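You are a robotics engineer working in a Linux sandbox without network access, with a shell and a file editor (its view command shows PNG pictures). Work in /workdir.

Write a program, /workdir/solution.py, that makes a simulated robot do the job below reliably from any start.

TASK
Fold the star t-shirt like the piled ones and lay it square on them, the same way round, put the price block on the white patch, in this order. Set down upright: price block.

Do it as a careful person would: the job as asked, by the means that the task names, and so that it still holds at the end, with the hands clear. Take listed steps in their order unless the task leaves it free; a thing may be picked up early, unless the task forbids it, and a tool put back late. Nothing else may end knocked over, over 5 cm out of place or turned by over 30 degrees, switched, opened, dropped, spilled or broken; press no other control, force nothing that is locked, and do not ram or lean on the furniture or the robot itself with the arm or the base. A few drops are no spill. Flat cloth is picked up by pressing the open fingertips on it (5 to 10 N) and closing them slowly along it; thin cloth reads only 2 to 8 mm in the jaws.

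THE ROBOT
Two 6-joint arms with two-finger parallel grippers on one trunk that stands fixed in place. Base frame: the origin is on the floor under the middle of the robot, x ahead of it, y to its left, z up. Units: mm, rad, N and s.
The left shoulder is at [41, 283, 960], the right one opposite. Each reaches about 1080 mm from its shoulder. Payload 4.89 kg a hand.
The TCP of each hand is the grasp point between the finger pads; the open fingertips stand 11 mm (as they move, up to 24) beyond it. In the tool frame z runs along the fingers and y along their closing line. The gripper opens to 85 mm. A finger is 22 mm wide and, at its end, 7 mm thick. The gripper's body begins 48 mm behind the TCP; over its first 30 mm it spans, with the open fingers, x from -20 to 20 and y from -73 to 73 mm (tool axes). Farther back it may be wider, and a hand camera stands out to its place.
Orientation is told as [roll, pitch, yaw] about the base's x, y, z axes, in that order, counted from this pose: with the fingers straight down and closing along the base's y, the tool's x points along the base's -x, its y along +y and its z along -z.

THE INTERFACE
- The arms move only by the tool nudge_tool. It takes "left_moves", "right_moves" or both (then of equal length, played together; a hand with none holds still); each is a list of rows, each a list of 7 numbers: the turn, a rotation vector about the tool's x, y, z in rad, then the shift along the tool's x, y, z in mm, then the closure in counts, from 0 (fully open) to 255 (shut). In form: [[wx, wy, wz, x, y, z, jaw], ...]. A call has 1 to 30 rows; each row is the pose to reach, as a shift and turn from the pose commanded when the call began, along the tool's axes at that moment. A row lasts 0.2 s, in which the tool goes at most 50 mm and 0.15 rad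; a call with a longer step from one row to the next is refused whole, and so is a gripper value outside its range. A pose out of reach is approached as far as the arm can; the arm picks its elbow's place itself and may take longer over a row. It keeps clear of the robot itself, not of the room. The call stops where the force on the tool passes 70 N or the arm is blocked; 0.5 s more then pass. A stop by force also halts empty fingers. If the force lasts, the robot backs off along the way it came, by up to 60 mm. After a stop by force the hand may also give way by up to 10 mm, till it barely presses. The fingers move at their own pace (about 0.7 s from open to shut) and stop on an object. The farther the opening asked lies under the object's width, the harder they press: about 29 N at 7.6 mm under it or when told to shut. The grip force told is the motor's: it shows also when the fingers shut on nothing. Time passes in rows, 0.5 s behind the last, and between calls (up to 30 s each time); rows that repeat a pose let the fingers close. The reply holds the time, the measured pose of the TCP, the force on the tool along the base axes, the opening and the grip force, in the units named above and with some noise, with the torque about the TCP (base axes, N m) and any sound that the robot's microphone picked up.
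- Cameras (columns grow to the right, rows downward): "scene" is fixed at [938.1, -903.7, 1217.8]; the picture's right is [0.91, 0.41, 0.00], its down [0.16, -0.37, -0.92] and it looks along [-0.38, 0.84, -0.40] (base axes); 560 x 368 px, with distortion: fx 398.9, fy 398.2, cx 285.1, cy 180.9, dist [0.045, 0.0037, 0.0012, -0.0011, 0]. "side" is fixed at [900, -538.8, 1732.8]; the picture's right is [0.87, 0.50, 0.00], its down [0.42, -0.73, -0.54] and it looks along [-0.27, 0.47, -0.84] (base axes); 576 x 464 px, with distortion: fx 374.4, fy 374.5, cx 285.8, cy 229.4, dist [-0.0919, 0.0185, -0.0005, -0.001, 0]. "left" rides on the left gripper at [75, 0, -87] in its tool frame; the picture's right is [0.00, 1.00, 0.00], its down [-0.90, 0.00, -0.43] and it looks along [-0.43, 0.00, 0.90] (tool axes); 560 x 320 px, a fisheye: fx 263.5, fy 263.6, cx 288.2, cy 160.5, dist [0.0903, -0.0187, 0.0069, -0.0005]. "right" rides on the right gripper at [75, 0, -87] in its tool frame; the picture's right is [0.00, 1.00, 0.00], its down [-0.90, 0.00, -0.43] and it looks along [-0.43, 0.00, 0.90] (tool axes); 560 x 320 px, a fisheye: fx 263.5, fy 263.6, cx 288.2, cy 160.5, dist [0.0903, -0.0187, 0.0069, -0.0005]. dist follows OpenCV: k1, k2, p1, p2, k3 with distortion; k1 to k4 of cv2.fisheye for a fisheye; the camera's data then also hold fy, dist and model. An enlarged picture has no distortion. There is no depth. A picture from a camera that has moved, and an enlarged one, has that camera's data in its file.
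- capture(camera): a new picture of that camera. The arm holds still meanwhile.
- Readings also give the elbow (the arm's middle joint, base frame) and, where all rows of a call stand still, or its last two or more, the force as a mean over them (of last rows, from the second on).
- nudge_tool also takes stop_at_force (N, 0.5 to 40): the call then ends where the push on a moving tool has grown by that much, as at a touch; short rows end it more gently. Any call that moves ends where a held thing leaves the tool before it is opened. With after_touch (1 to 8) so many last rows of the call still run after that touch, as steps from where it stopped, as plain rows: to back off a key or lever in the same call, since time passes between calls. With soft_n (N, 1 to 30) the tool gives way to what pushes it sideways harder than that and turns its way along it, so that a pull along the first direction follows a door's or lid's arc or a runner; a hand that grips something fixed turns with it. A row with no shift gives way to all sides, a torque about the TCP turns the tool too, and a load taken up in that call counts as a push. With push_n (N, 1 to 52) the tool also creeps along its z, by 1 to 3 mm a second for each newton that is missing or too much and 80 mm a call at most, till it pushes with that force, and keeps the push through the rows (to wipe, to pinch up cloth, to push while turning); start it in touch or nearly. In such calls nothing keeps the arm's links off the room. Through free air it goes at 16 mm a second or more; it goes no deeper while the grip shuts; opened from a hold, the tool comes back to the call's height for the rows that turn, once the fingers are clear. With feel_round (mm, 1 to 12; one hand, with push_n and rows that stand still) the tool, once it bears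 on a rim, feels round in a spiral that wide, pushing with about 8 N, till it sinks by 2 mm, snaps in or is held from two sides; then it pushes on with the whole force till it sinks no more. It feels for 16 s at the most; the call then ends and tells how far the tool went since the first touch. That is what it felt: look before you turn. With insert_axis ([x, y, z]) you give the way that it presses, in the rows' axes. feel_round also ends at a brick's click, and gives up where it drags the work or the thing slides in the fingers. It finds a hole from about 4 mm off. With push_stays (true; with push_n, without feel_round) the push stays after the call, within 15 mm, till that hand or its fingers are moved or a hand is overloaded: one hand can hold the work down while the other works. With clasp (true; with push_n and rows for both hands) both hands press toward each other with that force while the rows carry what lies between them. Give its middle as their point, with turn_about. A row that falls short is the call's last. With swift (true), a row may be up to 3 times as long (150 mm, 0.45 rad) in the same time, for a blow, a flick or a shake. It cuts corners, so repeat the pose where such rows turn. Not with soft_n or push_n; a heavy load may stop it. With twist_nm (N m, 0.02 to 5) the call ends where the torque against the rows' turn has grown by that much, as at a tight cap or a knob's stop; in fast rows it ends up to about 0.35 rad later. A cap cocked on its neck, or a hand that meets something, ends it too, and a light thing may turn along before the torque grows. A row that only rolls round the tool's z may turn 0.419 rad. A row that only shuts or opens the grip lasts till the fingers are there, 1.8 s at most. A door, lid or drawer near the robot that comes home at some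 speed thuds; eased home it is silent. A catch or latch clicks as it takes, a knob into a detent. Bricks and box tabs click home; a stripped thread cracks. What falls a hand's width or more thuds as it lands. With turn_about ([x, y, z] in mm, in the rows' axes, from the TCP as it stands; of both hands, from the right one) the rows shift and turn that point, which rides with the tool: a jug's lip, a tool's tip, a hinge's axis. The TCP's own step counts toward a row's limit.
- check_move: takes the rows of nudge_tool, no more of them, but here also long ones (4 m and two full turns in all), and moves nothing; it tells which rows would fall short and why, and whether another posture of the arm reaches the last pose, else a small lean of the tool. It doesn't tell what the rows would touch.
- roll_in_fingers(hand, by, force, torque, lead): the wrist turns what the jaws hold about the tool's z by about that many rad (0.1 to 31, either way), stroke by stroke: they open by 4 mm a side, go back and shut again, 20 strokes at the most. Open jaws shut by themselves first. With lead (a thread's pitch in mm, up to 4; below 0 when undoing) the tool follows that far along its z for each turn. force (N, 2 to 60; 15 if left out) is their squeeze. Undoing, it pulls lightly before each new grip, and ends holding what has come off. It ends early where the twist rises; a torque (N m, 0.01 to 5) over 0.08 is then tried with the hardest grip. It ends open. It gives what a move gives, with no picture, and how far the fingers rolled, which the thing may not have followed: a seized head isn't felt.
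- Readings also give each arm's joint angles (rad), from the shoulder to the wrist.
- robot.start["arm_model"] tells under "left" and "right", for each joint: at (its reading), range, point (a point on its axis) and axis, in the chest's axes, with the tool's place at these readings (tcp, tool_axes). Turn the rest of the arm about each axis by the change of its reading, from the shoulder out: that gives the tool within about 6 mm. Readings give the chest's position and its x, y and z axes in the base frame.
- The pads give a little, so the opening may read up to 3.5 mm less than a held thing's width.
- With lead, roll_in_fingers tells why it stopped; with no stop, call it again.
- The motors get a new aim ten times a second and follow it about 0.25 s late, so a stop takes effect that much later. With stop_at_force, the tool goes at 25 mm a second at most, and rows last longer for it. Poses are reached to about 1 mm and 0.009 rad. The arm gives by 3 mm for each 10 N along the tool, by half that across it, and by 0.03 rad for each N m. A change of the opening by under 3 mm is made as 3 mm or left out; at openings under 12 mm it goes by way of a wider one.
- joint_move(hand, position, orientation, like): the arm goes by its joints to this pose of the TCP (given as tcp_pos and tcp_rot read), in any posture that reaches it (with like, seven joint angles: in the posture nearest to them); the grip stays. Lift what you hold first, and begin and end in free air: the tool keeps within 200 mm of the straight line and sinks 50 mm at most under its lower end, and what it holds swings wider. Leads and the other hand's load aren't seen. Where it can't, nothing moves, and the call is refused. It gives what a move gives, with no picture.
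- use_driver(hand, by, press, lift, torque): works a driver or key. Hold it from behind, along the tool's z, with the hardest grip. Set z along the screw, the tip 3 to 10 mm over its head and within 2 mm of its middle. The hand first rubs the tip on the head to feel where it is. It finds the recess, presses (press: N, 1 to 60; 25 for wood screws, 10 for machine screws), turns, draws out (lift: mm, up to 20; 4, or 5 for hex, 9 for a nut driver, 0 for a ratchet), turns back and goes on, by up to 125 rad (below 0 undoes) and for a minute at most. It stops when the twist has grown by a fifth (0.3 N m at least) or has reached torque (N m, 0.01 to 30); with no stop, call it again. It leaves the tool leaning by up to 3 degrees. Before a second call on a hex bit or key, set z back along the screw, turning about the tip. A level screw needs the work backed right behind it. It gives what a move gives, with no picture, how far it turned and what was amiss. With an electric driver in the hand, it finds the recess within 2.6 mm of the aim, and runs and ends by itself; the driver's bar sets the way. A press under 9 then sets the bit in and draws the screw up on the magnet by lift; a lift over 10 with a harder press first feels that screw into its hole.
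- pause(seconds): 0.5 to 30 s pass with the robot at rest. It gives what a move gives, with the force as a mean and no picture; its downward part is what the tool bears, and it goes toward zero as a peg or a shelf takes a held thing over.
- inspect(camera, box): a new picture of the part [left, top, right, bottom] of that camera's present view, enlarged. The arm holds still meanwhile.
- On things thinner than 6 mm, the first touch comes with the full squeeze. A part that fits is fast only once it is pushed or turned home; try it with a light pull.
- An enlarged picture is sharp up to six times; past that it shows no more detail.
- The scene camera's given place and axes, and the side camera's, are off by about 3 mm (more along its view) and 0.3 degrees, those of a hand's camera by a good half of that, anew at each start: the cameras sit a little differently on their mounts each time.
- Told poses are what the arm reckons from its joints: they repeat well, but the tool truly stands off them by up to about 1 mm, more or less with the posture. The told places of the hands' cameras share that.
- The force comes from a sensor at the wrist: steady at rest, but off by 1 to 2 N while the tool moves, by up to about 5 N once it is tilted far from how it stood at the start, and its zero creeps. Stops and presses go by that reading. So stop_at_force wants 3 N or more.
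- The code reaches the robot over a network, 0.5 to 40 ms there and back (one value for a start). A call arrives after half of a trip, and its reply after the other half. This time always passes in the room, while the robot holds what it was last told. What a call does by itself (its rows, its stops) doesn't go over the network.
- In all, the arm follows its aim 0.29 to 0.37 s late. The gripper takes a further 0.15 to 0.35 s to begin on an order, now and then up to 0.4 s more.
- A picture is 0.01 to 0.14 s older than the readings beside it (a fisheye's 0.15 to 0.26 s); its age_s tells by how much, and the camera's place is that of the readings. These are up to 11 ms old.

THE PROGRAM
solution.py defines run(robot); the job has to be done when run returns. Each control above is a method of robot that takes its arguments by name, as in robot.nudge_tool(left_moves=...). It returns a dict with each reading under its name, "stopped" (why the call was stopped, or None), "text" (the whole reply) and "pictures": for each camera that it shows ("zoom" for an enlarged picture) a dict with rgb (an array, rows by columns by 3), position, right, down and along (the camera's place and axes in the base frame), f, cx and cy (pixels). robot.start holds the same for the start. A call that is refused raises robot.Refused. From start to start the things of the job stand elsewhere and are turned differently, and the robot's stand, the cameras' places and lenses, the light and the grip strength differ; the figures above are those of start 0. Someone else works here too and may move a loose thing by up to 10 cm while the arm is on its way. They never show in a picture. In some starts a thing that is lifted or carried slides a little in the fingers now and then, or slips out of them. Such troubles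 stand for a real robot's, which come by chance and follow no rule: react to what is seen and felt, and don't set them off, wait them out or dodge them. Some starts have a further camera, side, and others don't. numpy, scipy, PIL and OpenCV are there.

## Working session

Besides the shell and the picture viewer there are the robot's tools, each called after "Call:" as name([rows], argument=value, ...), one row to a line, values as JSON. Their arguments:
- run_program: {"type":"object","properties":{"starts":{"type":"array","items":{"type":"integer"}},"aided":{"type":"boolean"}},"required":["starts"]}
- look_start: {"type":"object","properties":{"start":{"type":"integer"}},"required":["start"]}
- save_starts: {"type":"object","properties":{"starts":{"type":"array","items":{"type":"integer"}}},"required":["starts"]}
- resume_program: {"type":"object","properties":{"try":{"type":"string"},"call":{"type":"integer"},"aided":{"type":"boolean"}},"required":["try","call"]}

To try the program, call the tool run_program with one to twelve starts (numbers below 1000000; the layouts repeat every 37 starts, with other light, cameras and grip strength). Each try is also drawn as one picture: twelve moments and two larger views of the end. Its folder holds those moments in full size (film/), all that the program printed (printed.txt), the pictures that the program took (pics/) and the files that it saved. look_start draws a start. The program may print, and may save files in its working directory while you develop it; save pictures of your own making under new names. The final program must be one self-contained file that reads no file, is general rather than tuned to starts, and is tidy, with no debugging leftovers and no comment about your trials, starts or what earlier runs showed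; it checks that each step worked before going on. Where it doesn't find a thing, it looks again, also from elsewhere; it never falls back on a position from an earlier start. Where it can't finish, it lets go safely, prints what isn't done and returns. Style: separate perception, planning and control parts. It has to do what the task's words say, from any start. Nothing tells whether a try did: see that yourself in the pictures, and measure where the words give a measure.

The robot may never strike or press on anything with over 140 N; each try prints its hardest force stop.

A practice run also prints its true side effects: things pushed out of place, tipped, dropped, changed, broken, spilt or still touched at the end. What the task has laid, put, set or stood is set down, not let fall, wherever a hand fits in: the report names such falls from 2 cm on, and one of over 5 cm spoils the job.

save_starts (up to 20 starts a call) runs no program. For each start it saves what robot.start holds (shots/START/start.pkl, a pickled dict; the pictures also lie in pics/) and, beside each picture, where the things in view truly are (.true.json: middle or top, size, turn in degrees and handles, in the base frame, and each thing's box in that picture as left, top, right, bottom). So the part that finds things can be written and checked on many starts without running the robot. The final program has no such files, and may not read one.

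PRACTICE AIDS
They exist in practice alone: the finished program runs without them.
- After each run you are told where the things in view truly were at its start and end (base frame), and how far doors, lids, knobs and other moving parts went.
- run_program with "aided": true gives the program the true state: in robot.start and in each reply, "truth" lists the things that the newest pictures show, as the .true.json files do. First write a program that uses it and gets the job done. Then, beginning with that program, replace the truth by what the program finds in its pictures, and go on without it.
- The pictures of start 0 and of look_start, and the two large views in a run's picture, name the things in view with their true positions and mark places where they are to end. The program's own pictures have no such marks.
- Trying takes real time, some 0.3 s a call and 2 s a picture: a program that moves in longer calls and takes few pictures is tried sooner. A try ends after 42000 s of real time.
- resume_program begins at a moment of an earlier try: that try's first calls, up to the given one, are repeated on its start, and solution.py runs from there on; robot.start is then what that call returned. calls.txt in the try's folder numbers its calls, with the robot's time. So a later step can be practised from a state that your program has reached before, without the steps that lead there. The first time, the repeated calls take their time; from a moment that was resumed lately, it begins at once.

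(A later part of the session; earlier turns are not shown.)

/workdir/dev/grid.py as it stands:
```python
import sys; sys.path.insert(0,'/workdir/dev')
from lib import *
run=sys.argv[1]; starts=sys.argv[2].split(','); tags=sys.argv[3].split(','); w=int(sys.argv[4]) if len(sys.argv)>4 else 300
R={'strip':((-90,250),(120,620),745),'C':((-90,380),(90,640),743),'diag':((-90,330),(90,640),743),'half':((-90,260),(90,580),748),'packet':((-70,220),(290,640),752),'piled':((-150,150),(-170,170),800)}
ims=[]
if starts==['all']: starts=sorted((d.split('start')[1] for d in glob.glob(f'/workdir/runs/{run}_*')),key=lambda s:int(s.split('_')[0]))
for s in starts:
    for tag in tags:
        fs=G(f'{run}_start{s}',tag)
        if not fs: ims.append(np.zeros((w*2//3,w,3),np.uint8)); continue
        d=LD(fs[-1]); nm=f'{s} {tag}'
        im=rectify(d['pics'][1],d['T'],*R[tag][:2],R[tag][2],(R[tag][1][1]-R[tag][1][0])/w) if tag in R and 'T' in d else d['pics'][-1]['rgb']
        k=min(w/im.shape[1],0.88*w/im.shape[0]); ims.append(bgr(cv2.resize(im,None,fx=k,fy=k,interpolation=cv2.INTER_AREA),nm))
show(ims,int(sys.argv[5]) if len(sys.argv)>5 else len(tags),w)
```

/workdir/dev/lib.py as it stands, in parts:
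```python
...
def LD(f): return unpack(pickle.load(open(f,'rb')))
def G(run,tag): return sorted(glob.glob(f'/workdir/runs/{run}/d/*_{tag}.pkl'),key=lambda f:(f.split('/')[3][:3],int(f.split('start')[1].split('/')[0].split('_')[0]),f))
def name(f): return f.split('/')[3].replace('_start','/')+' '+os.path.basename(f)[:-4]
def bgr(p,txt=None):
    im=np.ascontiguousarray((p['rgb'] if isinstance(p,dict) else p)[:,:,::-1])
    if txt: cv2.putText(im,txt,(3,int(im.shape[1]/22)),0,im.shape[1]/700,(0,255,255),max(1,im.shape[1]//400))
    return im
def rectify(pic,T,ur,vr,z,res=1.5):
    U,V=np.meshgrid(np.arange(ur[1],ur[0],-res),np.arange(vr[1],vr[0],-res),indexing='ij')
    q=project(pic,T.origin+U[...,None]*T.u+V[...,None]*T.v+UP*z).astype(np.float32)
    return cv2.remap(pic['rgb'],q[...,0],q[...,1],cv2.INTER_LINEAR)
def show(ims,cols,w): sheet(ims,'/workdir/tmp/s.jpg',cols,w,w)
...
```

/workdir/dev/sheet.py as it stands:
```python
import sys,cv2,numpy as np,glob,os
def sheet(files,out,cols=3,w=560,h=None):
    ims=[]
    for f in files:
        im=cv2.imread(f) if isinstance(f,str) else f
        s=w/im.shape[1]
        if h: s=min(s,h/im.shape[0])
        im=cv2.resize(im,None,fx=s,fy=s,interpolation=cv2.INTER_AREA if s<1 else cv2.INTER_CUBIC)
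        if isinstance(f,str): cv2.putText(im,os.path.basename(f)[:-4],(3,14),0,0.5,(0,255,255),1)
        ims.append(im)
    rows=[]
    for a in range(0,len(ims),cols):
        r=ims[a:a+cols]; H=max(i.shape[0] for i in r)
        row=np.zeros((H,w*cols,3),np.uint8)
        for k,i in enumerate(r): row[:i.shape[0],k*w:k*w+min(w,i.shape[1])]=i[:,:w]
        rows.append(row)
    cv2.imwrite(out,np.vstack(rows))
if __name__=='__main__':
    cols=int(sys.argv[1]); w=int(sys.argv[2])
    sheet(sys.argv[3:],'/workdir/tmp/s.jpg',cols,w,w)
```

```bash
cd /workdir/tmp/fake; sed -n '/^star/,$p' x_start2782/log.txt | cut -c1-150; grep -h duo x_start2669/log.txt x_start2714/log.txt x_start2557/log.txt| cut -c1-100
```

```text
star [106.0, 150.0] -90.0 [[-334.0, -165.0], [-16.0, -165.0], [-397.0, 130.0], [47.0, 130.0], [-175.0, 235.0]]
hem -439.0 mid edges -160 162
tilt {'left': np.float64(0.0), 'right': 0}
   t=61.5 r=1 n=9 l:[904, 226, 835] F[0.0, 0.0, 0.0] gap 32.0/0.0 r:[616, 226, 835] F[0.0, 0.0, 0.0] gap 32.0/0.1 
   t=62.6 r=1 n=3 l:[904, 226, 765] F[0.0, 0.0, 0.0] gap 32.0/0.0 r:[616, 226, 765] F[0.0, 0.0, 0.0] gap 32.0/0.1 
   t=64.9 r=1 n=9 l:[904, 226, 767] F[0.0, 0.0, 0.0] gap 2.5/0.0 r:[616, 226, 767] F[0.0, 0.0, 0.0] gap 2.5/0.1 
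   t=65.8 r=1 n=2 l:[907, 226, 824] F[0.0, 0.0, 0.0] gap 2.5/0.0 r:[613, 226, 824] F[0.0, 0.0, 0.0] gap 2.5/0.1 
duo 0 every row is in reach [0.0, 0.05]
   t=68.9 r=1 n=13 l:[914, 43, 1018] F[0.0, 0.0, 0.0] gap 2.5/0.0 r:[626, 40, 1019] F[0.0, 0.0, 0.0] gap 2.5/0.1 
   truth [[595, 344, 741], [595, 26, 741], [890, 407, 741], [890, -37, 741]] [np.float64(995.0), np.float64(185.0), np.float64(741.0)] 1
   t=71.8 r=1 n=12 l:[920, 300, 784] F[0.0, 0.0, 0.0] gap 2.5/0.0 r:[625, 299, 784] F[0.0, 0.0, 0.0] gap 2.5/0.1 
   t=74.1 r=1 n=9 l:[920, 300, 918] F[0.0, 0.0, 0.0] gap 21.999999999999996/0.0 r:[624, 297, 918] F[0.0, 0.0, 0.0] gap 21.999999999999996/0.1 
   t=76.8 r=2 n=11 l:[740, 195, 1182] F[0.0, 0.0, 0.0] gap 85.0/0.0 r:[594, -160, 981] F[0.0, 0.0, 0.0] gap 85.0/0.1 
half [[-59, 484], [-59, 166], [236, 547], [236, 103], [341, 325]] [1.0, 1.0, 1.0, 1.0] 1 top 10.0
half -90.0 fold -217.5 -0.0 end -15.63 inner -19 truth [[-259.0, -178.0], [59.0, -178.0], [-322.0, 117.0], [122.0, 117.0], [-100.0, 222.0]]
drop 3.5 {'left': 36, 'right': np.float64(38.37472772723341)}
   t=78.9 r=2 n=8 l:[688, 295, 834] F[0.0, 0.0, 0.0] gap 36.00000000000001/0.0 r:[688, 109, 834] F[0.0, 0.0, 0.0] gap 38.33333333333333/0.1 
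   t=80.0 r=2 n=3 l:[688, 295, 764] F[0.0, 0.0, 0.0] gap 36.00000000000001/0.0 r:[688, 109, 764] F[0.0, 0.0, 0.0] gap 38.33333333333333/0.1 
   t=82.9 r=2 n=12 l:[688, 279, 769] F[0.0, 0.0, 0.0] gap 2.5/0.0 r:[688, 126, 769] F[0.0, 0.0, 0.0] gap 2.5/0.1 
   t=84.8 r=2 n=7 r:[688, 168, 839] F[0.0, 0.0, 0.0] gap 2.5/0.1 l:[688, 279, 799] F[0.0, 0.0, 0.0] gap 2.5/0.0 
PINCH 3.5 share 0.0 gaps 2.5 2.5
duo 0 every row is in reach [0.0, 0.35]
   t=87.3 r=2 n=10 l:[798, 276, 1137] F[0.0, 0.0, 0.0] gap 2.5/0.0 r:[791, 109, 1136] F[0.0, 0.0, 0.0] gap 2.5/0.1 
duo 0.3 every row is in reach [0.3, 0.18]
   t=92.4 r=2 n=23 l:[740, -197, 1163] F[0.0, 0.0, 0.0] gap 2.5/0.0 r:[900, -209, 1166] F[0.0, 0.0, 0.0] gap 2.5/0.1 
   truth [[595, 344, 741], [595, 26, 741], [890, 407, 741], [890, -37, 741]] [np.float64(995.0), np.float64(185.0), np.float64(741.0)] 1
   t=94.9 r=2 n=10 l:[739, -33, 971] F[0.0, 0.0, 0.0] gap 2.5/0.0 r:[898, -40, 971] F[0.0, 0.0, 0.0] gap 2.5/0.1 
   t=97.0 r=2 n=8 l:[745, -211, 835] F[0.0, 0.0, 0.0] gap 2.5/0.0 r:[906, -217, 836] F[0.0, 0.0, 0.0] gap 2.5/0.1 
   t=99.3 r=2 n=9 l:[745, -201, 966] F[0.0, 0.0, 0.0] gap 29.999999999999996/0.0 r:[906, -222, 968] F[0.0, 0.0, 0.0] gap 29.999999999999996/0.1 
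   t=103.0 r=2 n=16 r:[809, -142, 1100] F[0.0, 0.0, 0.0] gap 85.0/0.1 l:[594, 500, 981] F[0.0, 0.0, 0.0] gap 85.0/0.0 
piled [[-214, 493], [-225, 175], [83, 545], [68, 102], [180, 320]] [1.0, 1.0, 1.0, 1.0] 1 top 10.0
piled [[-248.8, 239.8], [-242.2, 429.7], [-22.9, 231.9], [-16.3, 421.8]] [] [826.0, -141.0, 0.0]
duo 0 every row is in reach [0.1, 0.0]
duo 0 every row is in reach [0.1, 0.45]
duo 0.3 every row is in reach [0.51, 0.18]
duo 0 short 5 [0.05, 0.05]
duo 0.3 every row is in reach [0.31, 0.18]
duo 0 every row is in reach [0.05, 0.45]
duo 0.3 every row is in reach [0.46, 0.18]
duo 0 every row is in reach [0.15, 0.0]
duo 0 every row is in reach [0.15, 0.3]
duo 0.3 every row is in reach [0.74, 0.18]
```

Call:
run_program(starts=[2444,2488,2533,2557,2601,2650,2669,2714,2763,2782,2828,2875], aided=true)

```text
start 2444: the program ran to its end; ended at 134 s after 74 calls; force stops 0; side effects: none; picture: runs/016_start2444/film.png
truly, at the start (base frame, mm): blue star t-shirt middle [855.0, 419.0, 778.0], its own corners (two of the hem, then the upper outer ends) [[791.0, 395.0, 746.0], [843.0, 414.0, 745.0], [914.0, 341.0, 745.0], [771.0, 475.0, 749.0]], the middle of its top edge [940.0, 446.0, 745.0], 21% lying open; price block middle [712.0, -428.0, 755.0], turned 123.0 degrees; white patch top [654.0, -197.0, 748.0], turned -92.0 degrees; folded blue t-shirt middle [826.0, -209.0, 779.0], turned -91.0 degrees; black stall board middle [792.0, -203.0, 744.0], turned -92.0 degrees; folded blue t-shirt middle [836.0, -207.0, 758.0], turned -94.0 degrees
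truly, at the end (base frame, mm): blue star t-shirt middle [828.0, -214.0, 799.0], its own corners (two of the hem, then the upper outer ends) [[945.0, -177.0, 789.0], [931.0, -315.0, 773.0], [822.0, -284.0, 803.0], [843.0, -221.0, 795.0]], the middle of its top edge [922.0, -204.0, 812.0], 33% lying open; price block middle [712.0, -428.0, 755.0], turned 123.0 degrees; white patch top [654.0, -197.0, 748.0], turned -92.0 degrees; folded blue t-shirt middle [826.0, -209.0, 779.0], turned -91.0 degrees; folded blue t-shirt middle [836.0, -207.0, 758.0], turned -94.0 degrees; black stall board middle [792.0, -203.0, 744.0], turned -92.0 degrees; white tub middle [853.0, 588.0, 780.0], turned -90.0 degrees

start 2488: the program ran to its end; ended at 127 s after 77 calls; force stops 0; side effects: none; picture: runs/016_start2488/film.png
truly, at the start (base frame, mm): blue star t-shirt middle [674.0, 296.0, 778.0], its own corners (two of the hem, then the upper outer ends) [[607.0, 311.0, 746.0], [662.0, 299.0, 745.0], [681.0, 199.0, 745.0], [634.0, 389.0, 749.0]], the middle of its top edge [760.0, 273.0, 745.0], 21% lying open; price block middle [586.0, -537.0, 755.0], turned 58.0 degrees; white patch top [558.0, -324.0, 748.0], turned -92.0 degrees; white tub middle [667.0, 295.0, 780.0], turned -103.0 degrees; folded blue t-shirt middle [730.0, -335.0, 779.0], turned -91.0 degrees; black stall board middle [695.0, -329.0, 744.0], turned -92.0 degrees; folded blue t-shirt middle [740.0, -332.0, 758.0], turned -93.0 degrees
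truly, at the end (base frame, mm): blue star t-shirt middle [728.0, -341.0, 794.0], its own corners (two of the hem, then the upper outer ends) [[846.0, -314.0, 791.0], [836.0, -440.0, 780.0], [765.0, -439.0, 772.0], [760.0, -345.0, 797.0]], the middle of its top edge [825.0, -331.0, 800.0], 34% lying open; price block middle [586.0, -537.0, 755.0], turned 58.0 degrees; white patch top [558.0, -324.0, 748.0], turned -92.0 degrees; folded blue t-shirt middle [730.0, -335.0, 779.0], turned -91.0 degrees; white tub middle [687.0, 462.0, 780.0], turned -90.0 degrees; folded blue t-shirt middle [740.0, -332.0, 758.0], turned -93.0 degrees; black stall board middle [695.0, -329.0, 744.0], turned -92.0 degrees; grey tub middle [999.0, -420.0, 780.0], turned -90.0 degrees; tea towel middle [1004.0, -437.0, 767.0], its own corners [[980.0, -397.0, 745.0], [1091.0, -402.0, 751.0], [1111.0, -463.0, 824.0], [920.0, -551.0, 752.0]], 23% lying open

start 2533: the program ran to its end; ended at 140 s after 80 calls; force stops 0; side effects: none; picture: runs/016_start2533/film.png
truly, at the start (base frame, mm): blue star t-shirt middle [829.0, 508.0, 778.0], its own corners (two of the hem, then the upper outer ends) [[760.0, 501.0, 746.0], [816.0, 506.0, 745.0], [866.0, 417.0, 745.0], [762.0, 584.0, 749.0]], the middle of its top edge [918.0, 512.0, 745.0], 21% lying open; price block middle [689.0, -299.0, 755.0], turned 116.0 degrees; white patch top [605.0, -115.0, 748.0], turned -94.0 degrees; white tub middle [823.0, 504.0, 780.0], turned -84.0 degrees; folded blue t-shirt middle [777.0, -131.0, 779.0], turned -92.0 degrees; black stall board middle [742.0, -124.0, 744.0], turned -94.0 degrees; folded blue t-shirt middle [787.0, -130.0, 758.0], turned -95.0 degrees
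truly, at the end (base frame, mm): blue star t-shirt middle [775.0, -137.0, 793.0], its own corners (two of the hem, then the upper outer ends) [[885.0, -91.0, 791.0], [870.0, -225.0, 785.0], [773.0, -227.0, 770.0], [807.0, -129.0, 793.0]], the middle of its top edge [878.0, -134.0, 800.0], 35% lying open; price block middle [689.0, -299.0, 755.0], turned 116.0 degrees; white patch top [605.0, -115.0, 748.0], turned -94.0 degrees; folded blue t-shirt middle [777.0, -131.0, 779.0], turned -92.0 degrees; folded blue t-shirt middle [787.0, -130.0, 758.0], turned -95.0 degrees; black stall board middle [742.0, -124.0, 744.0], turned -94.0 degrees; white tub middle [803.0, 671.0, 780.0], turned -90.0 degrees; grey tub middle [1049.0, -220.0, 780.0], turned -90.0 degrees; tea towel middle [1054.0, -237.0, 767.0], its own corners [[1030.0, -197.0, 745.0], [1141.0, -202.0, 751.0], [1161.0, -263.0, 824.0], [970.0, -351.0, 752.0]], 23% lying open

start 2557: the program ran to its end; ended at 130 s after 74 calls; force stops 0; side effects: none; picture: runs/016_start2557/film.png
truly, at the start (base frame, mm): blue star t-shirt middle [850.0, 315.0, 778.0], its own corners (two of the hem, then the upper outer ends) [[789.0, 283.0, 746.0], [839.0, 309.0, 745.0], [919.0, 246.0, 745.0], [759.0, 360.0, 749.0]], the middle of its top edge [930.0, 353.0, 745.0], 20% lying open; price block middle [784.0, -497.0, 755.0], turned 84.0 degrees; white patch top [699.0, -272.0, 748.0], turned -89.0 degrees; white tub middle [846.0, 309.0, 780.0], turned -62.0 degrees; folded blue t-shirt middle [871.0, -272.0, 779.0], turned -87.0 degrees; black stall board middle [836.0, -268.0, 744.0], turned -89.0 degrees; folded blue t-shirt middle [882.0, -267.0, 758.0], turned -90.0 degrees
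truly, at the end (base frame, mm): blue star t-shirt middle [878.0, -282.0, 793.0], its own corners (two of the hem, then the upper outer ends) [[997.0, -231.0, 778.0], [999.0, -362.0, 751.0], [908.0, -376.0, 779.0], [909.0, -290.0, 793.0]], the middle of its top edge [969.0, -267.0, 795.0], 34% lying open; price block middle [784.0, -497.0, 755.0], turned 84.0 degrees; white patch top [699.0, -272.0, 748.0], turned -89.0 degrees; folded blue t-shirt middle [871.0, -272.0, 779.0], turned -87.0 degrees; white tub middle [847.0, 514.0, 780.0], turned -90.0 degrees; folded blue t-shirt middle [882.0, -267.0, 758.0], turned -90.0 degrees; black stall board middle [836.0, -268.0, 744.0], turned -89.0 degrees

start 2601: the program ran to its end; ended at 128 s after 74 calls; force stops 0; side effects: none; picture: runs/016_start2601/film.png
truly, at the start (base frame, mm): blue star t-shirt middle [785.0, 418.0, 778.0], its own corners (two of the hem, then the upper outer ends) [[716.0, 420.0, 746.0], [772.0, 418.0, 745.0], [809.0, 323.0, 745.0], [730.0, 502.0, 749.0]], the middle of its top edge [874.0, 409.0, 745.0], 21% lying open; price block middle [631.0, -388.0, 755.0], turned 78.0 degrees; white patch top [562.0, -170.0, 748.0], turned -90.0 degrees; white tub middle [779.0, 415.0, 780.0], turned -92.0 degrees; folded blue t-shirt middle [734.0, -175.0, 779.0], turned -89.0 degrees; folded blue t-shirt middle [744.0, -171.0, 758.0], turned -91.0 degrees; black stall board middle [699.0, -170.0, 744.0], turned -90.0 degrees
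truly, at the end (base frame, mm): blue star t-shirt middle [747.0, -171.0, 800.0], its own corners (two of the hem, then the upper outer ends) [[857.0, -143.0, 771.0], [827.0, -263.0, 766.0], [745.0, -159.0, 795.0], [773.0, -189.0, 795.0]], the middle of its top edge [845.0, -172.0, 798.0], 30% lying open; price block middle [631.0, -388.0, 755.0], turned 78.0 degrees; white patch top [561.0, -170.0, 748.0], turned -90.0 degrees; folded blue t-shirt middle [734.0, -175.0, 779.0], turned -89.0 degrees; folded blue t-shirt middle [744.0, -171.0, 758.0], turned -91.0 degrees; black stall board middle [699.0, -170.0, 744.0], turned -90.0 degrees; white tub middle [762.0, 616.0, 780.0], turned -90.0 degrees; grey tub middle [999.0, -270.0, 780.0], turned -90.0 degrees; tea towel middle [1004.0, -287.0, 767.0], its own corners [[980.0, -247.0, 745.0], [1091.0, -252.0, 751.0], [1111.0, -313.0, 824.0], [920.0, -401.0, 752.0]], 23% lying open

start 2650: the program ran to its end; ended at 35 s after 21 calls; force stops 0; side effects: fair tee is still touched; picture: runs/016_start2650/film.png
truly, at the start (base frame, mm): blue star t-shirt middle [758.0, 439.0, 778.0], its own corners (two of the hem, then the upper outer ends) [[690.0, 440.0, 746.0], [746.0, 438.0, 745.0], [784.0, 344.0, 745.0], [701.0, 522.0, 749.0]], the middle of its top edge [847.0, 432.0, 745.0], 21% lying open; price block middle [626.0, -395.0, 755.0], turned 108.0 degrees; white patch top [558.0, -173.0, 748.0], turned -91.0 degrees; folded blue t-shirt middle [730.0, -180.0, 779.0], turned -89.0 degrees; folded blue t-shirt middle [740.0, -177.0, 758.0], turned -92.0 degrees; black stall board middle [696.0, -175.0, 744.0], turned -91.0 degrees; white tub middle [752.0, 436.0, 780.0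], turned -91.0 degrees
truly, at the end (base frame, mm): blue star t-shirt middle [661.0, 136.0, 1095.0], its own corners (two of the hem, then the upper outer ends) [[663.0, 211.0, 1041.0], [586.0, 151.0, 876.0], [672.0, 122.0, 889.0], [664.0, 123.0, 1313.0]], the middle of its top edge [750.0, 138.0, 1123.0], 13% lying open; price block middle [626.0, -395.0, 755.0], turned 108.0 degrees; white patch top [558.0, -173.0, 748.0], turned -91.0 degrees; black stall board middle [696.0, -175.0, 744.0], turned -91.0 degrees

start 2669: the program ran to its end; ended at 104 s after 57 calls; force stops 0; side effects: none; picture: runs/016_start2669/film.png
truly, at the start (base frame, mm): blue star t-shirt middle [823.0, 370.0, 778.0], its own corners (two of the hem, then the upper outer ends) [[756.0, 386.0, 746.0], [811.0, 372.0, 745.0], [828.0, 272.0, 745.0], [785.0, 463.0, 749.0]], the middle of its top edge [908.0, 344.0, 745.0], 21% lying open; price block middle [764.0, -429.0, 755.0], turned 62.0 degrees; white patch top [705.0, -199.0, 748.0], turned -92.0 degrees; folded blue t-shirt middle [877.0, -210.0, 779.0], turned -91.0 degrees; black stall board middle [842.0, -204.0, 744.0], turned -92.0 degrees; folded blue t-shirt middle [887.0, -207.0, 758.0], turned -93.0 degrees
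truly, at the end (base frame, mm): blue star t-shirt middle [849.0, 157.0, 748.0], its own corners (two of the hem, then the upper outer ends) [[997.0, 69.0, 741.0], [724.0, 27.0, 747.0], [751.0, 146.0, 746.0], [1006.0, 112.0, 750.0]], the middle of its top edge [826.0, 63.0, 751.0], 49% lying open; price block middle [764.0, -429.0, 755.0], turned 62.0 degrees; white patch top [705.0, -199.0, 748.0], turned -92.0 degrees; folded blue t-shirt middle [877.0, -210.0, 779.0], turned -91.0 degrees; black stall board middle [842.0, -204.0, 744.0], turned -92.0 degrees; folded blue t-shirt middle [887.0, -207.0, 758.0], turned -93.0 degrees

start 2714: the program ran to its end; ended at 138 s after 78 calls; force stops 0; side effects: none; picture: runs/016_start2714/film.png
truly, at the start (base frame, mm): blue star t-shirt middle [830.0, 491.0, 778.0], its own corners (two of the hem, then the upper outer ends) [[764.0, 471.0, 746.0], [818.0, 487.0, 745.0], [884.0, 409.0, 745.0], [750.0, 553.0, 749.0]], the middle of its top edge [916.0, 512.0, 745.0], 21% lying open; price block middle [772.0, -360.0, 755.0], turned 99.0 degrees; white patch top [712.0, -170.0, 748.0], turned -90.0 degrees; white tub middle [825.0, 486.0, 780.0], turned -73.0 degrees; black stall board middle [849.0, -170.0, 744.0], turned -90.0 degrees; folded blue t-shirt middle [884.0, -175.0, 779.0], turned -89.0 degrees; folded blue t-shirt middle [894.0, -171.0, 758.0], turned -91.0 degrees
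truly, at the end (base frame, mm): blue star t-shirt middle [883.0, -184.0, 795.0], its own corners (two of the hem, then the upper outer ends) [[1000.0, -151.0, 782.0], [981.0, -272.0, 759.0], [914.0, -275.0, 786.0], [914.0, -194.0, 793.0]], the middle of its top edge [979.0, -184.0, 797.0], 34% lying open; price block middle [772.0, -360.0, 755.0], turned 99.0 degrees; white patch top [711.0, -170.0, 748.0], turned -90.0 degrees; folded blue t-shirt middle [884.0, -175.0, 779.0], turned -89.0 degrees; white tub middle [840.0, 616.0, 780.0], turned -90.0 degrees; folded blue t-shirt middle [894.0, -171.0, 758.0], turned -91.0 degrees; black stall board middle [849.0, -170.0, 744.0], turned -90.0 degrees

start 2763: the program ran to its end; ended at 133 s after 74 calls; force stops 0; side effects: none; picture: runs/016_start2763/film.png
truly, at the start (base frame, mm): blue star t-shirt middle [787.0, 305.0, 778.0], its own corners (two of the hem, then the upper outer ends) [[719.0, 317.0, 746.0], [775.0, 307.0, 745.0], [800.0, 208.0, 745.0], [742.0, 396.0, 749.0]], the middle of its top edge [874.0, 286.0, 745.0], 21% lying open; price block middle [764.0, -477.0, 755.0], turned 77.0 degrees; white patch top [654.0, -235.0, 748.0], turned -93.0 degrees; folded blue t-shirt middle [826.0, -248.0, 779.0], turned -91.0 degrees; black stall board middle [792.0, -242.0, 744.0], turned -93.0 degrees; folded blue t-shirt middle [836.0, -247.0, 758.0], turned -94.0 degrees; white tub middle [780.0, 303.0, 780.0], turned -99.0 degrees
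truly, at the end (base frame, mm): blue star t-shirt middle [828.0, -258.0, 795.0], its own corners (two of the hem, then the upper outer ends) [[947.0, -215.0, 786.0], [918.0, -356.0, 769.0], [866.0, -363.0, 773.0], [859.0, -272.0, 796.0]], the middle of its top edge [926.0, -249.0, 796.0], 33% lying open; price block middle [764.0, -477.0, 755.0], turned 77.0 degrees; white patch top [654.0, -235.0, 748.0], turned -93.0 degrees; folded blue t-shirt middle [826.0, -248.0, 779.0], turned -91.0 degrees; white tub middle [785.0, 549.0, 780.0], turned -90.0 degrees; folded blue t-shirt middle [836.0, -247.0, 758.0], turned -94.0 degrees; black stall board middle [792.0, -242.0, 744.0], turned -93.0 degrees; grey tub middle [1099.0, -370.0, 780.0], turned -90.0 degrees

start 2782: the program ran to its end; ended at 49 s after 28 calls; force stops 0; side effects: fair tee is still touched; picture: runs/016_start2782/film.png
truly, at the start (base frame, mm): blue star t-shirt middle [743.0, 419.0, 778.0], its own corners (two of the hem, then the upper outer ends) [[674.0, 416.0, 746.0], [730.0, 418.0, 745.0], [774.0, 326.0, 745.0], [682.0, 499.0, 749.0]], the middle of its top edge [832.0, 417.0, 745.0], 21% lying open; price block middle [723.0, -347.0, 755.0], turned 93.0 degrees; white patch top [654.0, -140.0, 748.0], turned -89.0 degrees; white tub middle [737.0, 415.0, 780.0], turned -88.0 degrees; folded blue t-shirt middle [826.0, -141.0, 779.0], turned -88.0 degrees; black stall board middle [791.0, -137.0, 744.0], turned -89.0 degrees; folded blue t-shirt middle [837.0, -136.0, 758.0], turned -90.0 degrees
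truly, at the end (base frame, mm): blue star t-shirt middle [852.0, 240.0, 750.0], its own corners (two of the hem, then the upper outer ends) [[767.0, 256.0, 741.0], [879.0, 461.0, 790.0], [662.0, 370.0, 741.0], [960.0, -5.0, 747.0]], the middle of its top edge [739.0, 121.0, 742.0], 65% lying open; price block middle [723.0, -347.0, 755.0], turned 93.0 degrees; white patch top [654.0, -140.0, 748.0], turned -89.0 degrees; white tub middle [782.0, 647.0, 780.0], turned -90.0 degrees; purple mini ink cube middle [894.0, 335.0, 398.0], turned -95.0 degrees; black stall board middle [791.0, -137.0, 744.0], turned -89.0 degrees; folded blue t-shirt middle [826.0, -141.0, 779.0], turned -88.0 degrees; folded blue t-shirt middle [837.0, -136.0, 758.0], turned -90.0 degrees; red mini ink cube middle [894.0, 260.0, 398.0], turned -90.0 degrees

start 2828: the program ran to its end; ended at 142 s after 77 calls; force stops 0; side effects: none; picture: runs/016_start2828/film.png
truly, at the start (base frame, mm): blue star t-shirt middle [779.0, 353.0, 778.0], its own corners (two of the hem, then the upper outer ends) [[716.0, 327.0, 746.0], [768.0, 348.0, 745.0], [841.0, 277.0, 745.0], [694.0, 406.0, 749.0]], the middle of its top edge [864.0, 383.0, 745.0], 21% lying open; price block middle [695.0, -414.0, 755.0], turned 97.0 degrees; white patch top [606.0, -222.0, 748.0], turned -85.0 degrees; white tub middle [775.0, 348.0, 780.0], turned -68.0 degrees; folded blue t-shirt middle [778.0, -214.0, 779.0], turned -84.0 degrees; black stall board middle [743.0, -212.0, 744.0], turned -85.0 degrees; folded blue t-shirt middle [790.0, -205.0, 758.0], turned -87.0 degrees
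truly, at the end (base frame, mm): blue star t-shirt middle [795.0, -217.0, 796.0], its own corners (two of the hem, then the upper outer ends) [[906.0, -148.0, 757.0], [889.0, -319.0, 750.0], [825.0, -295.0, 797.0], [811.0, -212.0, 796.0]], the middle of its top edge [889.0, -198.0, 810.0], 34% lying open; price block middle [695.0, -414.0, 755.0], turned 97.0 degrees; white patch top [606.0, -222.0, 748.0], turned -85.0 degrees; folded blue t-shirt middle [778.0, -214.0, 779.0], turned -84.0 degrees; folded blue t-shirt middle [790.0, -205.0, 758.0], turned -87.0 degrees; white tub middle [776.0, 564.0, 780.0], turned -90.0 degrees; black stall board middle [743.0, -212.0, 744.0], turned -85.0 degrees; grey tub middle [1049.0, -320.0, 780.0], turned -90.0 degrees; tea towel middle [1054.0, -337.0, 767.0], its own corners [[1030.0, -297.0, 745.0], [1141.0, -302.0, 751.0], [1161.0, -363.0, 824.0], [970.0, -451.0, 752.0]], 23% lying open

start 2875: the program ran to its end; ended at 130 s after 74 calls; force stops 0; side effects: none; picture: runs/016_start2875/film.png
truly, at the start (base frame, mm): blue star t-shirt middle [858.0, 350.0, 778.0], its own corners (two of the hem, then the upper outer ends) [[795.0, 325.0, 746.0], [847.0, 345.0, 745.0], [919.0, 273.0, 745.0], [774.0, 404.0, 749.0]], the middle of its top edge [943.0, 378.0, 745.0], 21% lying open; price block middle [792.0, -475.0, 755.0], turned 105.0 degrees; white patch top [709.0, -247.0, 748.0], turned -89.0 degrees; white tub middle [854.0, 344.0, 780.0], turned -68.0 degrees; folded blue t-shirt middle [881.0, -250.0, 779.0], turned -88.0 degrees; black stall board middle [846.0, -245.0, 744.0], turned -89.0 degrees; folded blue t-shirt middle [891.0, -245.0, 758.0], turned -91.0 degrees
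truly, at the end (base frame, mm): blue star t-shirt middle [888.0, -259.0, 795.0], its own corners (two of the hem, then the upper outer ends) [[1007.0, -230.0, 791.0], [983.0, -339.0, 779.0], [921.0, -365.0, 753.0], [902.0, -268.0, 795.0]], the middle of its top edge [977.0, -233.0, 809.0], 33% lying open; price block middle [792.0, -475.0, 755.0], turned 105.0 degrees; white patch top [709.0, -247.0, 748.0], turned -89.0 degrees; folded blue t-shirt middle [881.0, -250.0, 779.0], turned -88.0 degrees; white tub middle [854.0, 538.0, 780.0], turned -90.0 degrees; folded blue t-shirt middle [891.0, -245.0, 758.0], turned -91.0 degrees; black stall board middle [846.0, -245.0, 744.0], turned -89.0 degrees
```

```bash
cd /workdir/runs; for d in 016_*; do echo == $d; grep -E "^(\{|TABLE|PINCH|drop|half [-0-9]|piled \[\[[-0-9.]+,.*\(|Trouble|.*Error|duo.*short|hem)" $d/log.txt | cut -c1-150; done; cd ..; python3 dev/grid.py 016 2444,2488,2533,2557,2601,2714,2763,2828,2875 half,laid,piled,end 330 4
```

```text
== 016_start2444
{'drops': (3.5, 2, 5), 'rev': 160, 'pull': 8}
hem -432.21 mid edges -134.21 153.65
half -92.38 fold -212.1 -0.04 end 21.7 inner -19 truth [[-9.7, 173.6], [20.3, -138.4], [-77.3, -149.4], [-118.4, 189.1], [-11.8, 7.4]]
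drop 3.5 {'left': 36, 'right': 62}
PINCH 3.5 share 0.0 gaps 3.1 6.0
piled [[-90.6, 93.4], [-82.7, -131.5], [103.0, -112.2], [127.3, 96.2]] [([826.0, -209.0, 779.0], -91.0), ([836.0, -207.0, 758.0], -94.0)] [826.0, -209
== 016_start2488
{'drops': (5, 3.5, 2), 'rev': 160, 'pull': 8}
hem -434.38 mid edges -138.7 162
half -92.7 fold -213.37 -0.03 end 4.65 inner -19 truth [[-9.7, 162.0], [2.2, -132.7], [-73.1, -127.3], [-125.1, 188.6], [-13.2, 3.7]]
drop 5 {'left': 36, 'right': np.float64(58.64584412977506)}
PINCH 5 share 0.0 gaps 3.7 4.4
piled [[-100.8, -127.8], [106.9, -110.2], [118.4, 95.1], [-97.5, 83.3]] [([730.0, -335.0, 779.0], -91.0), ([740.0, -332.0, 758.0], -93.0)] [730.0, -33
== 016_start2533
{'drops': (2, 3.5, 5), 'rev': 160, 'pull': 8}
TABLE 740.84
hem -437.34 mid edges -149.35 161.27
half -91.39 fold -220.74 -0.04 end -3.29 inner -19 truth [[-26.3, 160.5], [-19.0, -140.4], [-88.3, -168.1], [-125.1, 194.1], [-11.5, 4.8]]
drop 2 {'left': 36, 'right': np.float64(50.71030169507762)}
PINCH 2 share 0.0 gaps 3.6 4.8
piled [[-99.5, -129.6], [103.9, -109.4], [108.5, 101.8], [-101.3, 92.5]] [([777.0, -131.0, 779.0], -92.0), ([787.0, -130.0, 758.0], -95.0)] [777.0, -1
== 016_start2557
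{'drops': (3.5, 2, 5), 'rev': 160, 'pull': 16}
hem -435.1 mid edges -136.66 161.89
half -93.56 fold -210.45 -0.05 end 15.47 inner -19 truth [[-11.9, 172.1], [7.2, -134.3], [-85.6, -109.1], [-136.3, 175.3], [-16.4, 3.5]]
drop 3.5 {'left': 36, 'right': 62}
PINCH 3.5 share 0.0 gaps 3.5 4.8
piled [[-92.9, 81.0], [-93.4, -119.3], [127.0, -99.8], [128.2, 96.4]] [([871.0, -272.0, 779.0], -87.0), ([882.0, -267.0, 758.0], -90.0)] [871.0, -272.
== 016_start2601
{'drops': (5, 3.5, 2), 'rev': 160, 'pull': 16}
hem -424.97 mid edges -141.03 155.59
half -91.2 fold -213.25 -0.01 end 5.9 inner -19 truth [[-5.0, 158.6], [-18.7, -140.8], [-82.3, -160.1], [-130.4, 177.0], [-10.7, 2.4]]
drop 5 {'left': 36, 'right': np.float64(59.89963791371501)}
PINCH 5 share 0.0 gaps 2.9 5.1
piled [[-92.5, -86.4], [102.2, -106.8], [134.4, 80.7], [-72.5, 89.3]] [([734.0, -175.0, 779.0], -89.0), ([744.0, -171.0, 758.0], -91.0)] [734.0, -174.
== 016_start2650
{'drops': (2, 3.5, 5), 'rev': 160, 'pull': 16}
== 016_start2669
{'drops': (3.5, 2, 5), 'rev': 160, 'pull': 8}
TABLE 742.14
hem -414.65 mid edges -119.5 159.48
duo 0 left hand would fall short: row 1, 2 (row 1: the arm would meet the other arm; short by 5.0 mm and 0.0 rad; another posture of the arm reaches t
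AttributeError: 'NoneType' object has no attribute 'local'
== 016_start2714
{'drops': (5, 3.5, 2), 'rev': 160, 'pull': 8}
hem -431.28 mid edges -121.71 154.83
duo 0 left hand would fall short: row 2 (row 2: the arm would meet the other arm; short by 109.0 mm and 0.244 rad; another posture of the arm reaches 
half -94.14 fold -209.1 -0.02 end 13.74 inner -19 truth [[-8.7, 171.7], [-22.7, -105.0], [-74.8, -105.8], [-125.9, 184.3], [-16.1, -3.3]]
drop 5 {'left': 36, 'right': 62}
PINCH 5 share 0.0 gaps 4.2 4.6
piled [[-98.1, -122.3], [97.0, -112.7], [123.6, 92.9], [-89.5, 84.6]] [([884.0, -175.0, 779.0], -89.0), ([894.0, -171.0, 758.0], -91.0)] [884.0, -175.
== 016_start2763
{'drops': (2, 3.5, 5), 'rev': 160, 'pull': 8}
hem -434.64 mid edges -136.42 158.73
half -93.15 fold -214.08 -0.04 end 2.65 inner -19 truth [[-16.5, 169.8], [-16.5, -138.7], [-64.0, -131.3], [-131.0, 175.5], [-9.3, 4.0]]
drop 2 {'left': 36, 'right': np.float64(56.65086063288133)}
PINCH 2 share 0.0 gaps 4.0 4.7
piled [[-98.2, -105.7], [101.0, -111.3], [119.4, 94.1], [-95.6, 88.3]] [([826.0, -248.0, 779.0], -91.0), ([836.0, -247.0, 758.0], -94.0)] [826.0, -248
== 016_start2782
{'drops': (3.5, 2, 5), 'rev': 160, 'pull': 16}
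== 016_start2828
{'drops': (5, 3.5, 2), 'rev': 160, 'pull': 16}
TABLE 741.54
hem -421.39 mid edges -149.46 160.02
half -88.41 fold -211.22 0.0 end 13.16 inner -19 truth [[11.3, 132.4], [-9.1, -135.1], [-78.1, -98.2], [-120.6, 172.1], [-6.2, 5.9]]
drop 5 {'left': 36, 'right': 62}
PINCH 5 share 0.0 gaps 2.3 5.9
piled [[-77.7, 83.6], [-82.5, -125.1], [118.6, -115.0], [141.5, 83.7]] [([778.0, -214.0, 779.0], -84.0), ([790.0, -205.0, 758.0], -87.0)] [778.0, -214
== 016_start2875
{'drops': (2, 3.5, 5), 'rev': 160, 'pull': 16}
hem -431.97 mid edges -139.49 162
half -91.59 fold -209.52 -0.05 end 28.79 inner -19 truth [[1.3, 162.5], [25.5, -132.0], [-82.2, -143.0], [-131.0, 172.8], [-12.5, 11.0]]
drop 2 {'left': 36, 'right': 62}
PINCH 2 share 0.0 gaps 3.7 6.5
piled [[-92.3, 78.3], [-76.4, -123.4], [101.0, -116.6], [122.4, 95.8]] [([881.0, -250.0, 779.0], -88.0), ([891.0, -245.0, 758.0], -91.0)] [881.0, -250
```

View /workdir/tmp/s.jpg

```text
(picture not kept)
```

```bash
cd /workdir; python3 dev/grid.py 016 2488,2714,2875,2763 over,rev,laid 430 3
```

```text
(no output)
```

View /workdir/tmp/s.jpg

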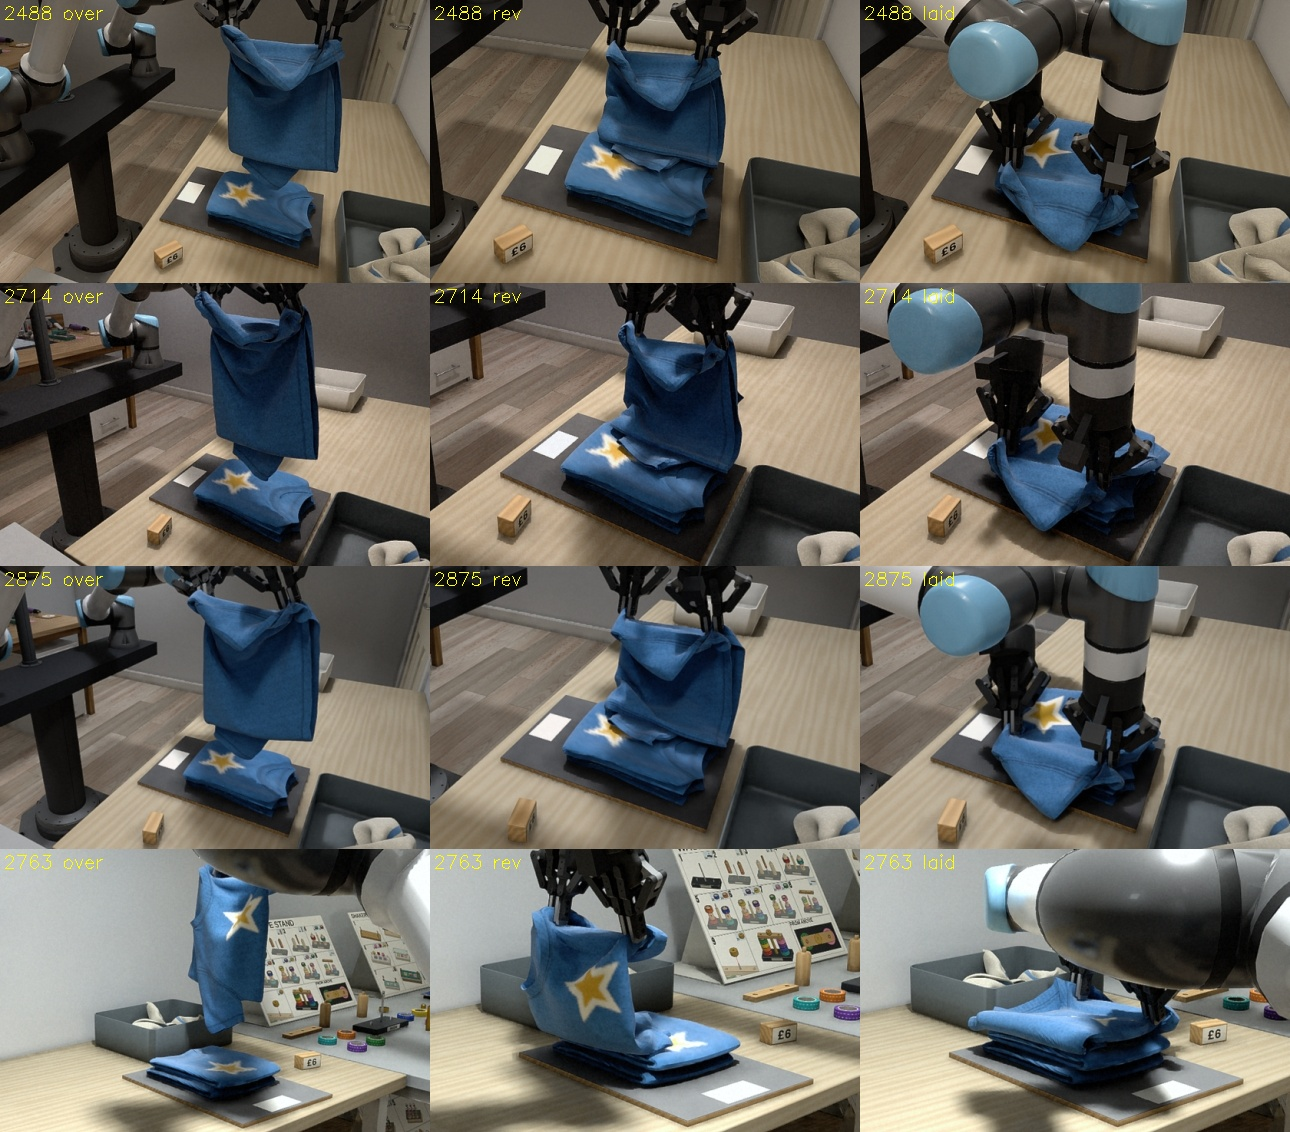

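```bash
cd /workdir/runs; for s in 2650 2782; do echo == $s; tail -22 016_start$s/log.txt | cut -c1-220; done;  echo == 2669; sed -n '/^hem/,$p' 016_start2669/log.txt | cut -c1-220 | head -14
```

```text
== 2650
   t=25.2 r=627 n=6 l:[650, 233, 1174] F[-0.7, 0.8, 0.5] gap 7.2/25.9 r:[653, 16, 1174] F[-1.0, 1.2, -2.0] gap 3.1/10.2 
   t=27.4 r=679 n=3 l:[650, 233, 1175] F[-1.0, 1.4, 0.8] gap 85.2/0.0 
   t=29.2 r=709 n=6 l:[451, 369, 1176] F[-0.8, 1.7, 0.8] gap 85.2/0.0 r:[651, 113, 1328] F[-2.0, 0.6, -2.4] gap 3.1/10.2 
   t=31.3 r=740 n=7 l:[557, 281, 948] F[-1.0, 1.0, 0.0] gap 85.2/0.1 
   truth [[661, 209, 1040], [586, 149, 875], [674, 120, 889], [663, 123, 1312]] [751.0, 140.0, 1123.0] 0.13
   t=33.3 r=771 n=7 l:[478, 128, 949] F[-1.0, 2.1, 1.1] gap 85.2/0.0 
   truth [[658, 210, 1040], [583, 146, 876], [671, 121, 889], [663, 123, 1313]] [750.0, 139.0, 1123.0] 0.13
target 1 445.29
   t=34.8 r=793 n=13 l:[488, 183, 884] F[-0.6, 1.9, 0.7] gap 82.3/0.2 
551, in to_diag
    regrasp(rig,'right',spot,450)
    ~~~~~~~^^^^^^^^^^^^^^^^^^^^^^
  File "solution.py", line 569, in regrasp
    rig.move({free:[(g-R[:,2]*110-UP*45,R,80),(g+R[:,2]*2-UP*28,R),(g+R[:,2]*2,R),(g-R[:,2]*3,R,0)]},rest=4)
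    ~~~~~~~~^^^^^^^^^^^^^^^^^^^^^^^^^^^^^^^^^^^^^^^^^^^^^^^^^^^^^^^^^^^^^^^^^^^^^^^^^^^^^^^^^^^^^^^^^^^^^^^^
  File "solution.py", line 356, in move
    return self.play(self.route(goals, speed, rest), **options)
           ~~~~~~~~~^^^^^^^^^^^^^^^^^^^^^^^^^^^^^^^^^^^^^^^^^^^
  File "solution.py", line 332, in play
    raise Trouble(f"a move ended early: {stopped or 'the pose is out of reach'}")
<run_path>.Trouble: a move ended early: the pose is out of reach

== 2782
   t=37.0 r=805 n=12 l:[560, 444, 1118] F[-0.8, -0.9, 0.4] gap 2.0/41.0 r:[563, 18, 1117] F[1.5, 1.1, -0.7] gap 2.3/40.3 
   t=41.2 r=874 n=14 l:[900, 461, 789] F[-0.3, -0.3, 0.3] gap 2.0/40.8 r:[901, 8, 790] F[0.3, 1.0, -0.5] gap 2.3/41.3 
   t=43.6 r=905 n=6 r:[884, 0, 875] F[0.2, -0.4, -0.8] gap 45.5/0.1 
   t=47.0 r=948 n=10 r:[637, 220, 1080] F[0.4, -0.1, -0.4] gap 85.3/0.0 
diag [[113, 396], [225, 601], [8, 510], [306, 135], [85, 261]] [1.0, 50.0, 1.0, 7.0] 0.65 top 86.0
fit 0.94 0.73 [75.9, 252.2] -141.24 [[-119.0, -89.0], [-334.6, -178.7], [-108.4, -243.6], [-106.1, 235.4], [-12.6, -1.2]]
shoulder [36.6, 406.5] -59
   t=48.9 r=975 n=6 r:[683, 258, 864] F[0.3, 0.0, -0.1] gap 30.4/0.1 
~~~^^^^^^^^^^^^^^^
  File "solution.py", line 617, in plan_half
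    ridge(rig,{'right':(q,30,tool_frame(d,0))})
    ~~~~~^^^^^^^^^^^^^^^^^^^^^^^^^^^^^^^^^^^^^^
  File "solution.py", line 496, in ridge
    rig.move({h:[(tcp(s,s[1],70),s[2],s[1])] for h,s in spots.items()})
    ~~~~~~~~^^^^^^^^^^^^^^^^^^^^^^^^^^^^^^^^^^^^^^^^^^^^^^^^^^^^^^^^^^^
  File "solution.py", line 356, in move
    return self.play(self.route(goals, speed, rest), **options)
           ~~~~~~~~~^^^^^^^^^^^^^^^^^^^^^^^^^^^^^^^^^^^^^^^^^^^
  File "solution.py", line 332, in play
    raise Trouble(f"a move ended early: {stopped or 'the pose is out of reach'}")
<run_path>.Trouble: a move ended early: the pose is out of reach

== 2669
hem -414.65 mid edges -119.5 159.48
tilt {'left': np.float64(0.0), 'right': 0}
   t=80.7 r=1253 n=10 l:[933, 188, 835] F[0.7, 1.2, -0.2] gap 31.5/0.0 r:[686, 187, 831] F[-0.2, 0.2, 0.7] gap 31.5/0.0 
   t=82.0 r=1266 n=3 l:[932, 188, 765] F[0.4, 1.1, 1.2] gap 31.5/0.1 r:[687, 187, 767] F[-1.6, -0.5, 10.4] gap 31.9/0.7 
   t=89.6 r=1480 n=9 l:[933, 188, 766] F[-0.8, 0.6, 6.9] gap 4.4/6.7 r:[687, 187, 768] F[0.5, 0.5, 5.9] gap 5.7/5.0 
   t=90.6 r=1510 n=2 l:[934, 189, 818] F[0.7, 0.7, -1.6] gap 4.4/7.1 r:[684, 186, 820] F[0.0, 0.2, 0.1] gap 5.2/4.5 
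duo 0 left hand would fall short: row 1, 2 (row 1: the arm would meet the other arm; short by 5.0 mm and 0.0 rad; another posture of the arm reaches the las [0.1, 0.1]
duo 0.3 every row is in reach [0.31, 0.18]
   t=94.4 r=1598 n=14 l:[967, -8, 1009] F[-0.6, -1.0, 0.6] gap 4.4/6.4 r:[724, -23, 1015] F[-0.6, 0.3, -0.4] gap 5.2/3.7 
   truth [[986, 53, 800], [716, -15, 751], [753, -17, 892], [1008, -16, 869]] [832.0, -31.0, 812.0] 0.15
   t=98.1 r=1691 n=12 l:[972, 249, 778] F[0.5, -0.1, -0.8] gap 4.4/6.2 r:[723, 236, 780] F[-0.6, 0.2, 0.2] gap 5.2/4.2 
   t=101.1 r=1734 n=9 l:[970, 259, 910] F[0.2, -0.6, -0.5] gap 22.5/0.1 r:[723, 230, 913] F[-0.7, -0.7, 0.1] gap 22.5/0.1 
   t=104.0 r=1737 n=11 l:[757, 135, 1172] F[0.4, 0.7, 0.4] gap 85.3/0.0 r:[645, -219, 979] F[-0.3, 0.1, 0.1] gap 85.3/0.0 
half [[292, 268], [19, 226], [46, 345], [301, 311], [121, 262]] [1.0, 7.0, 6.0, 10.0] 0.49 top 30.0
```

```bash
cd /workdir; python3 - <<'E'
import sys; sys.path.insert(0,'/workdir/dev')
from lib import *
ims=[]
for f in G('016_*','C'):
    d=LD(f); ims.append(bgr(rectify(d['pics'][1],d['T'],(-90,380),(90,640),743,1.8),name(f)))
for f in G('016_start2669','hangH')+G('016_start2669','half')+G('016_start2782','diag')+G('016_start2669','diag'):
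    d=LD(f); ims.append(bgr(d['pics'][1],name(f)))
d=LD(G('016_start2444','peel')[0]); ims.append(bgr(d['pics'][0],'peel'))
show(ims,5,300)
E
grep -h "^star" runs/016_*/log.txt | cut -c1-170; tail -3 runs/016_start2650/calls.txt; cat runs/016_start2650/printed.txt | tail -3
```

```text
star [91.4, 169.6] -86.52 [[-429.8, 155.0], [-416.0, -128.3], [-127.4, -61.7], [-117.8, 244.2], [-18.2, 4.7]]
star [88.0, 157.2] -88.78 [[-434.7, 151.2], [-433.5, -123.9], [-103.0, -57.9], [-119.6, 242.6], [-12.6, 7.2]]
star [91.5, 152.2] -90.34 [[-427.7, 151.9], [-439.9, -151.1], [-109.3, -72.2], [-116.2, 237.8], [-16.8, 4.4]]
star [85.8, 168.8] -90.88 [[-436.3, 138.6], [-407.0, -144.0], [-138.9, -83.9], [-116.9, 243.5], [-22.3, 5.9]]
star [100.1, 167.7] -83.74 [[-425.3, 142.1], [-386.8, -66.3], [-128.9, -72.5], [-111.9, 238.5], [-16.5, -1.3]]
star [86.8, 183.2] -89.63 [[-425.8, 148.0], [-390.6, -124.3], [-108.1, -57.1], [-106.2, 243.9], [-14.8, 1.3]]
star [83.8, 170.9] -89.07 [[-436.0, 127.3], [-436.2, -127.7], [-103.0, -58.1], [-115.2, 241.1], [-23.1, -0.4]]
star [103.7, 156.2] -87.7 [[-434.6, 136.8], [-440.7, -139.2], [-99.2, -57.8], [-115.3, 238.1], [-13.8, -0.2]]
star [94.5, 158.3] -86.32 [[-435.7, 123.7], [-433.6, -123.9], [-129.9, -75.3], [-113.4, 242.3], [-21.4, 5.9]]
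star [97.5, 166.8] -86.58 [[-429.8, 136.4], [-445.1, -119.2], [-128.0, -77.0], [-127.0, 241.5], [-26.5, 13.1]]
19 33.3 s capture
20 33.3 s capture
21 34.8 s nudge_tool
```

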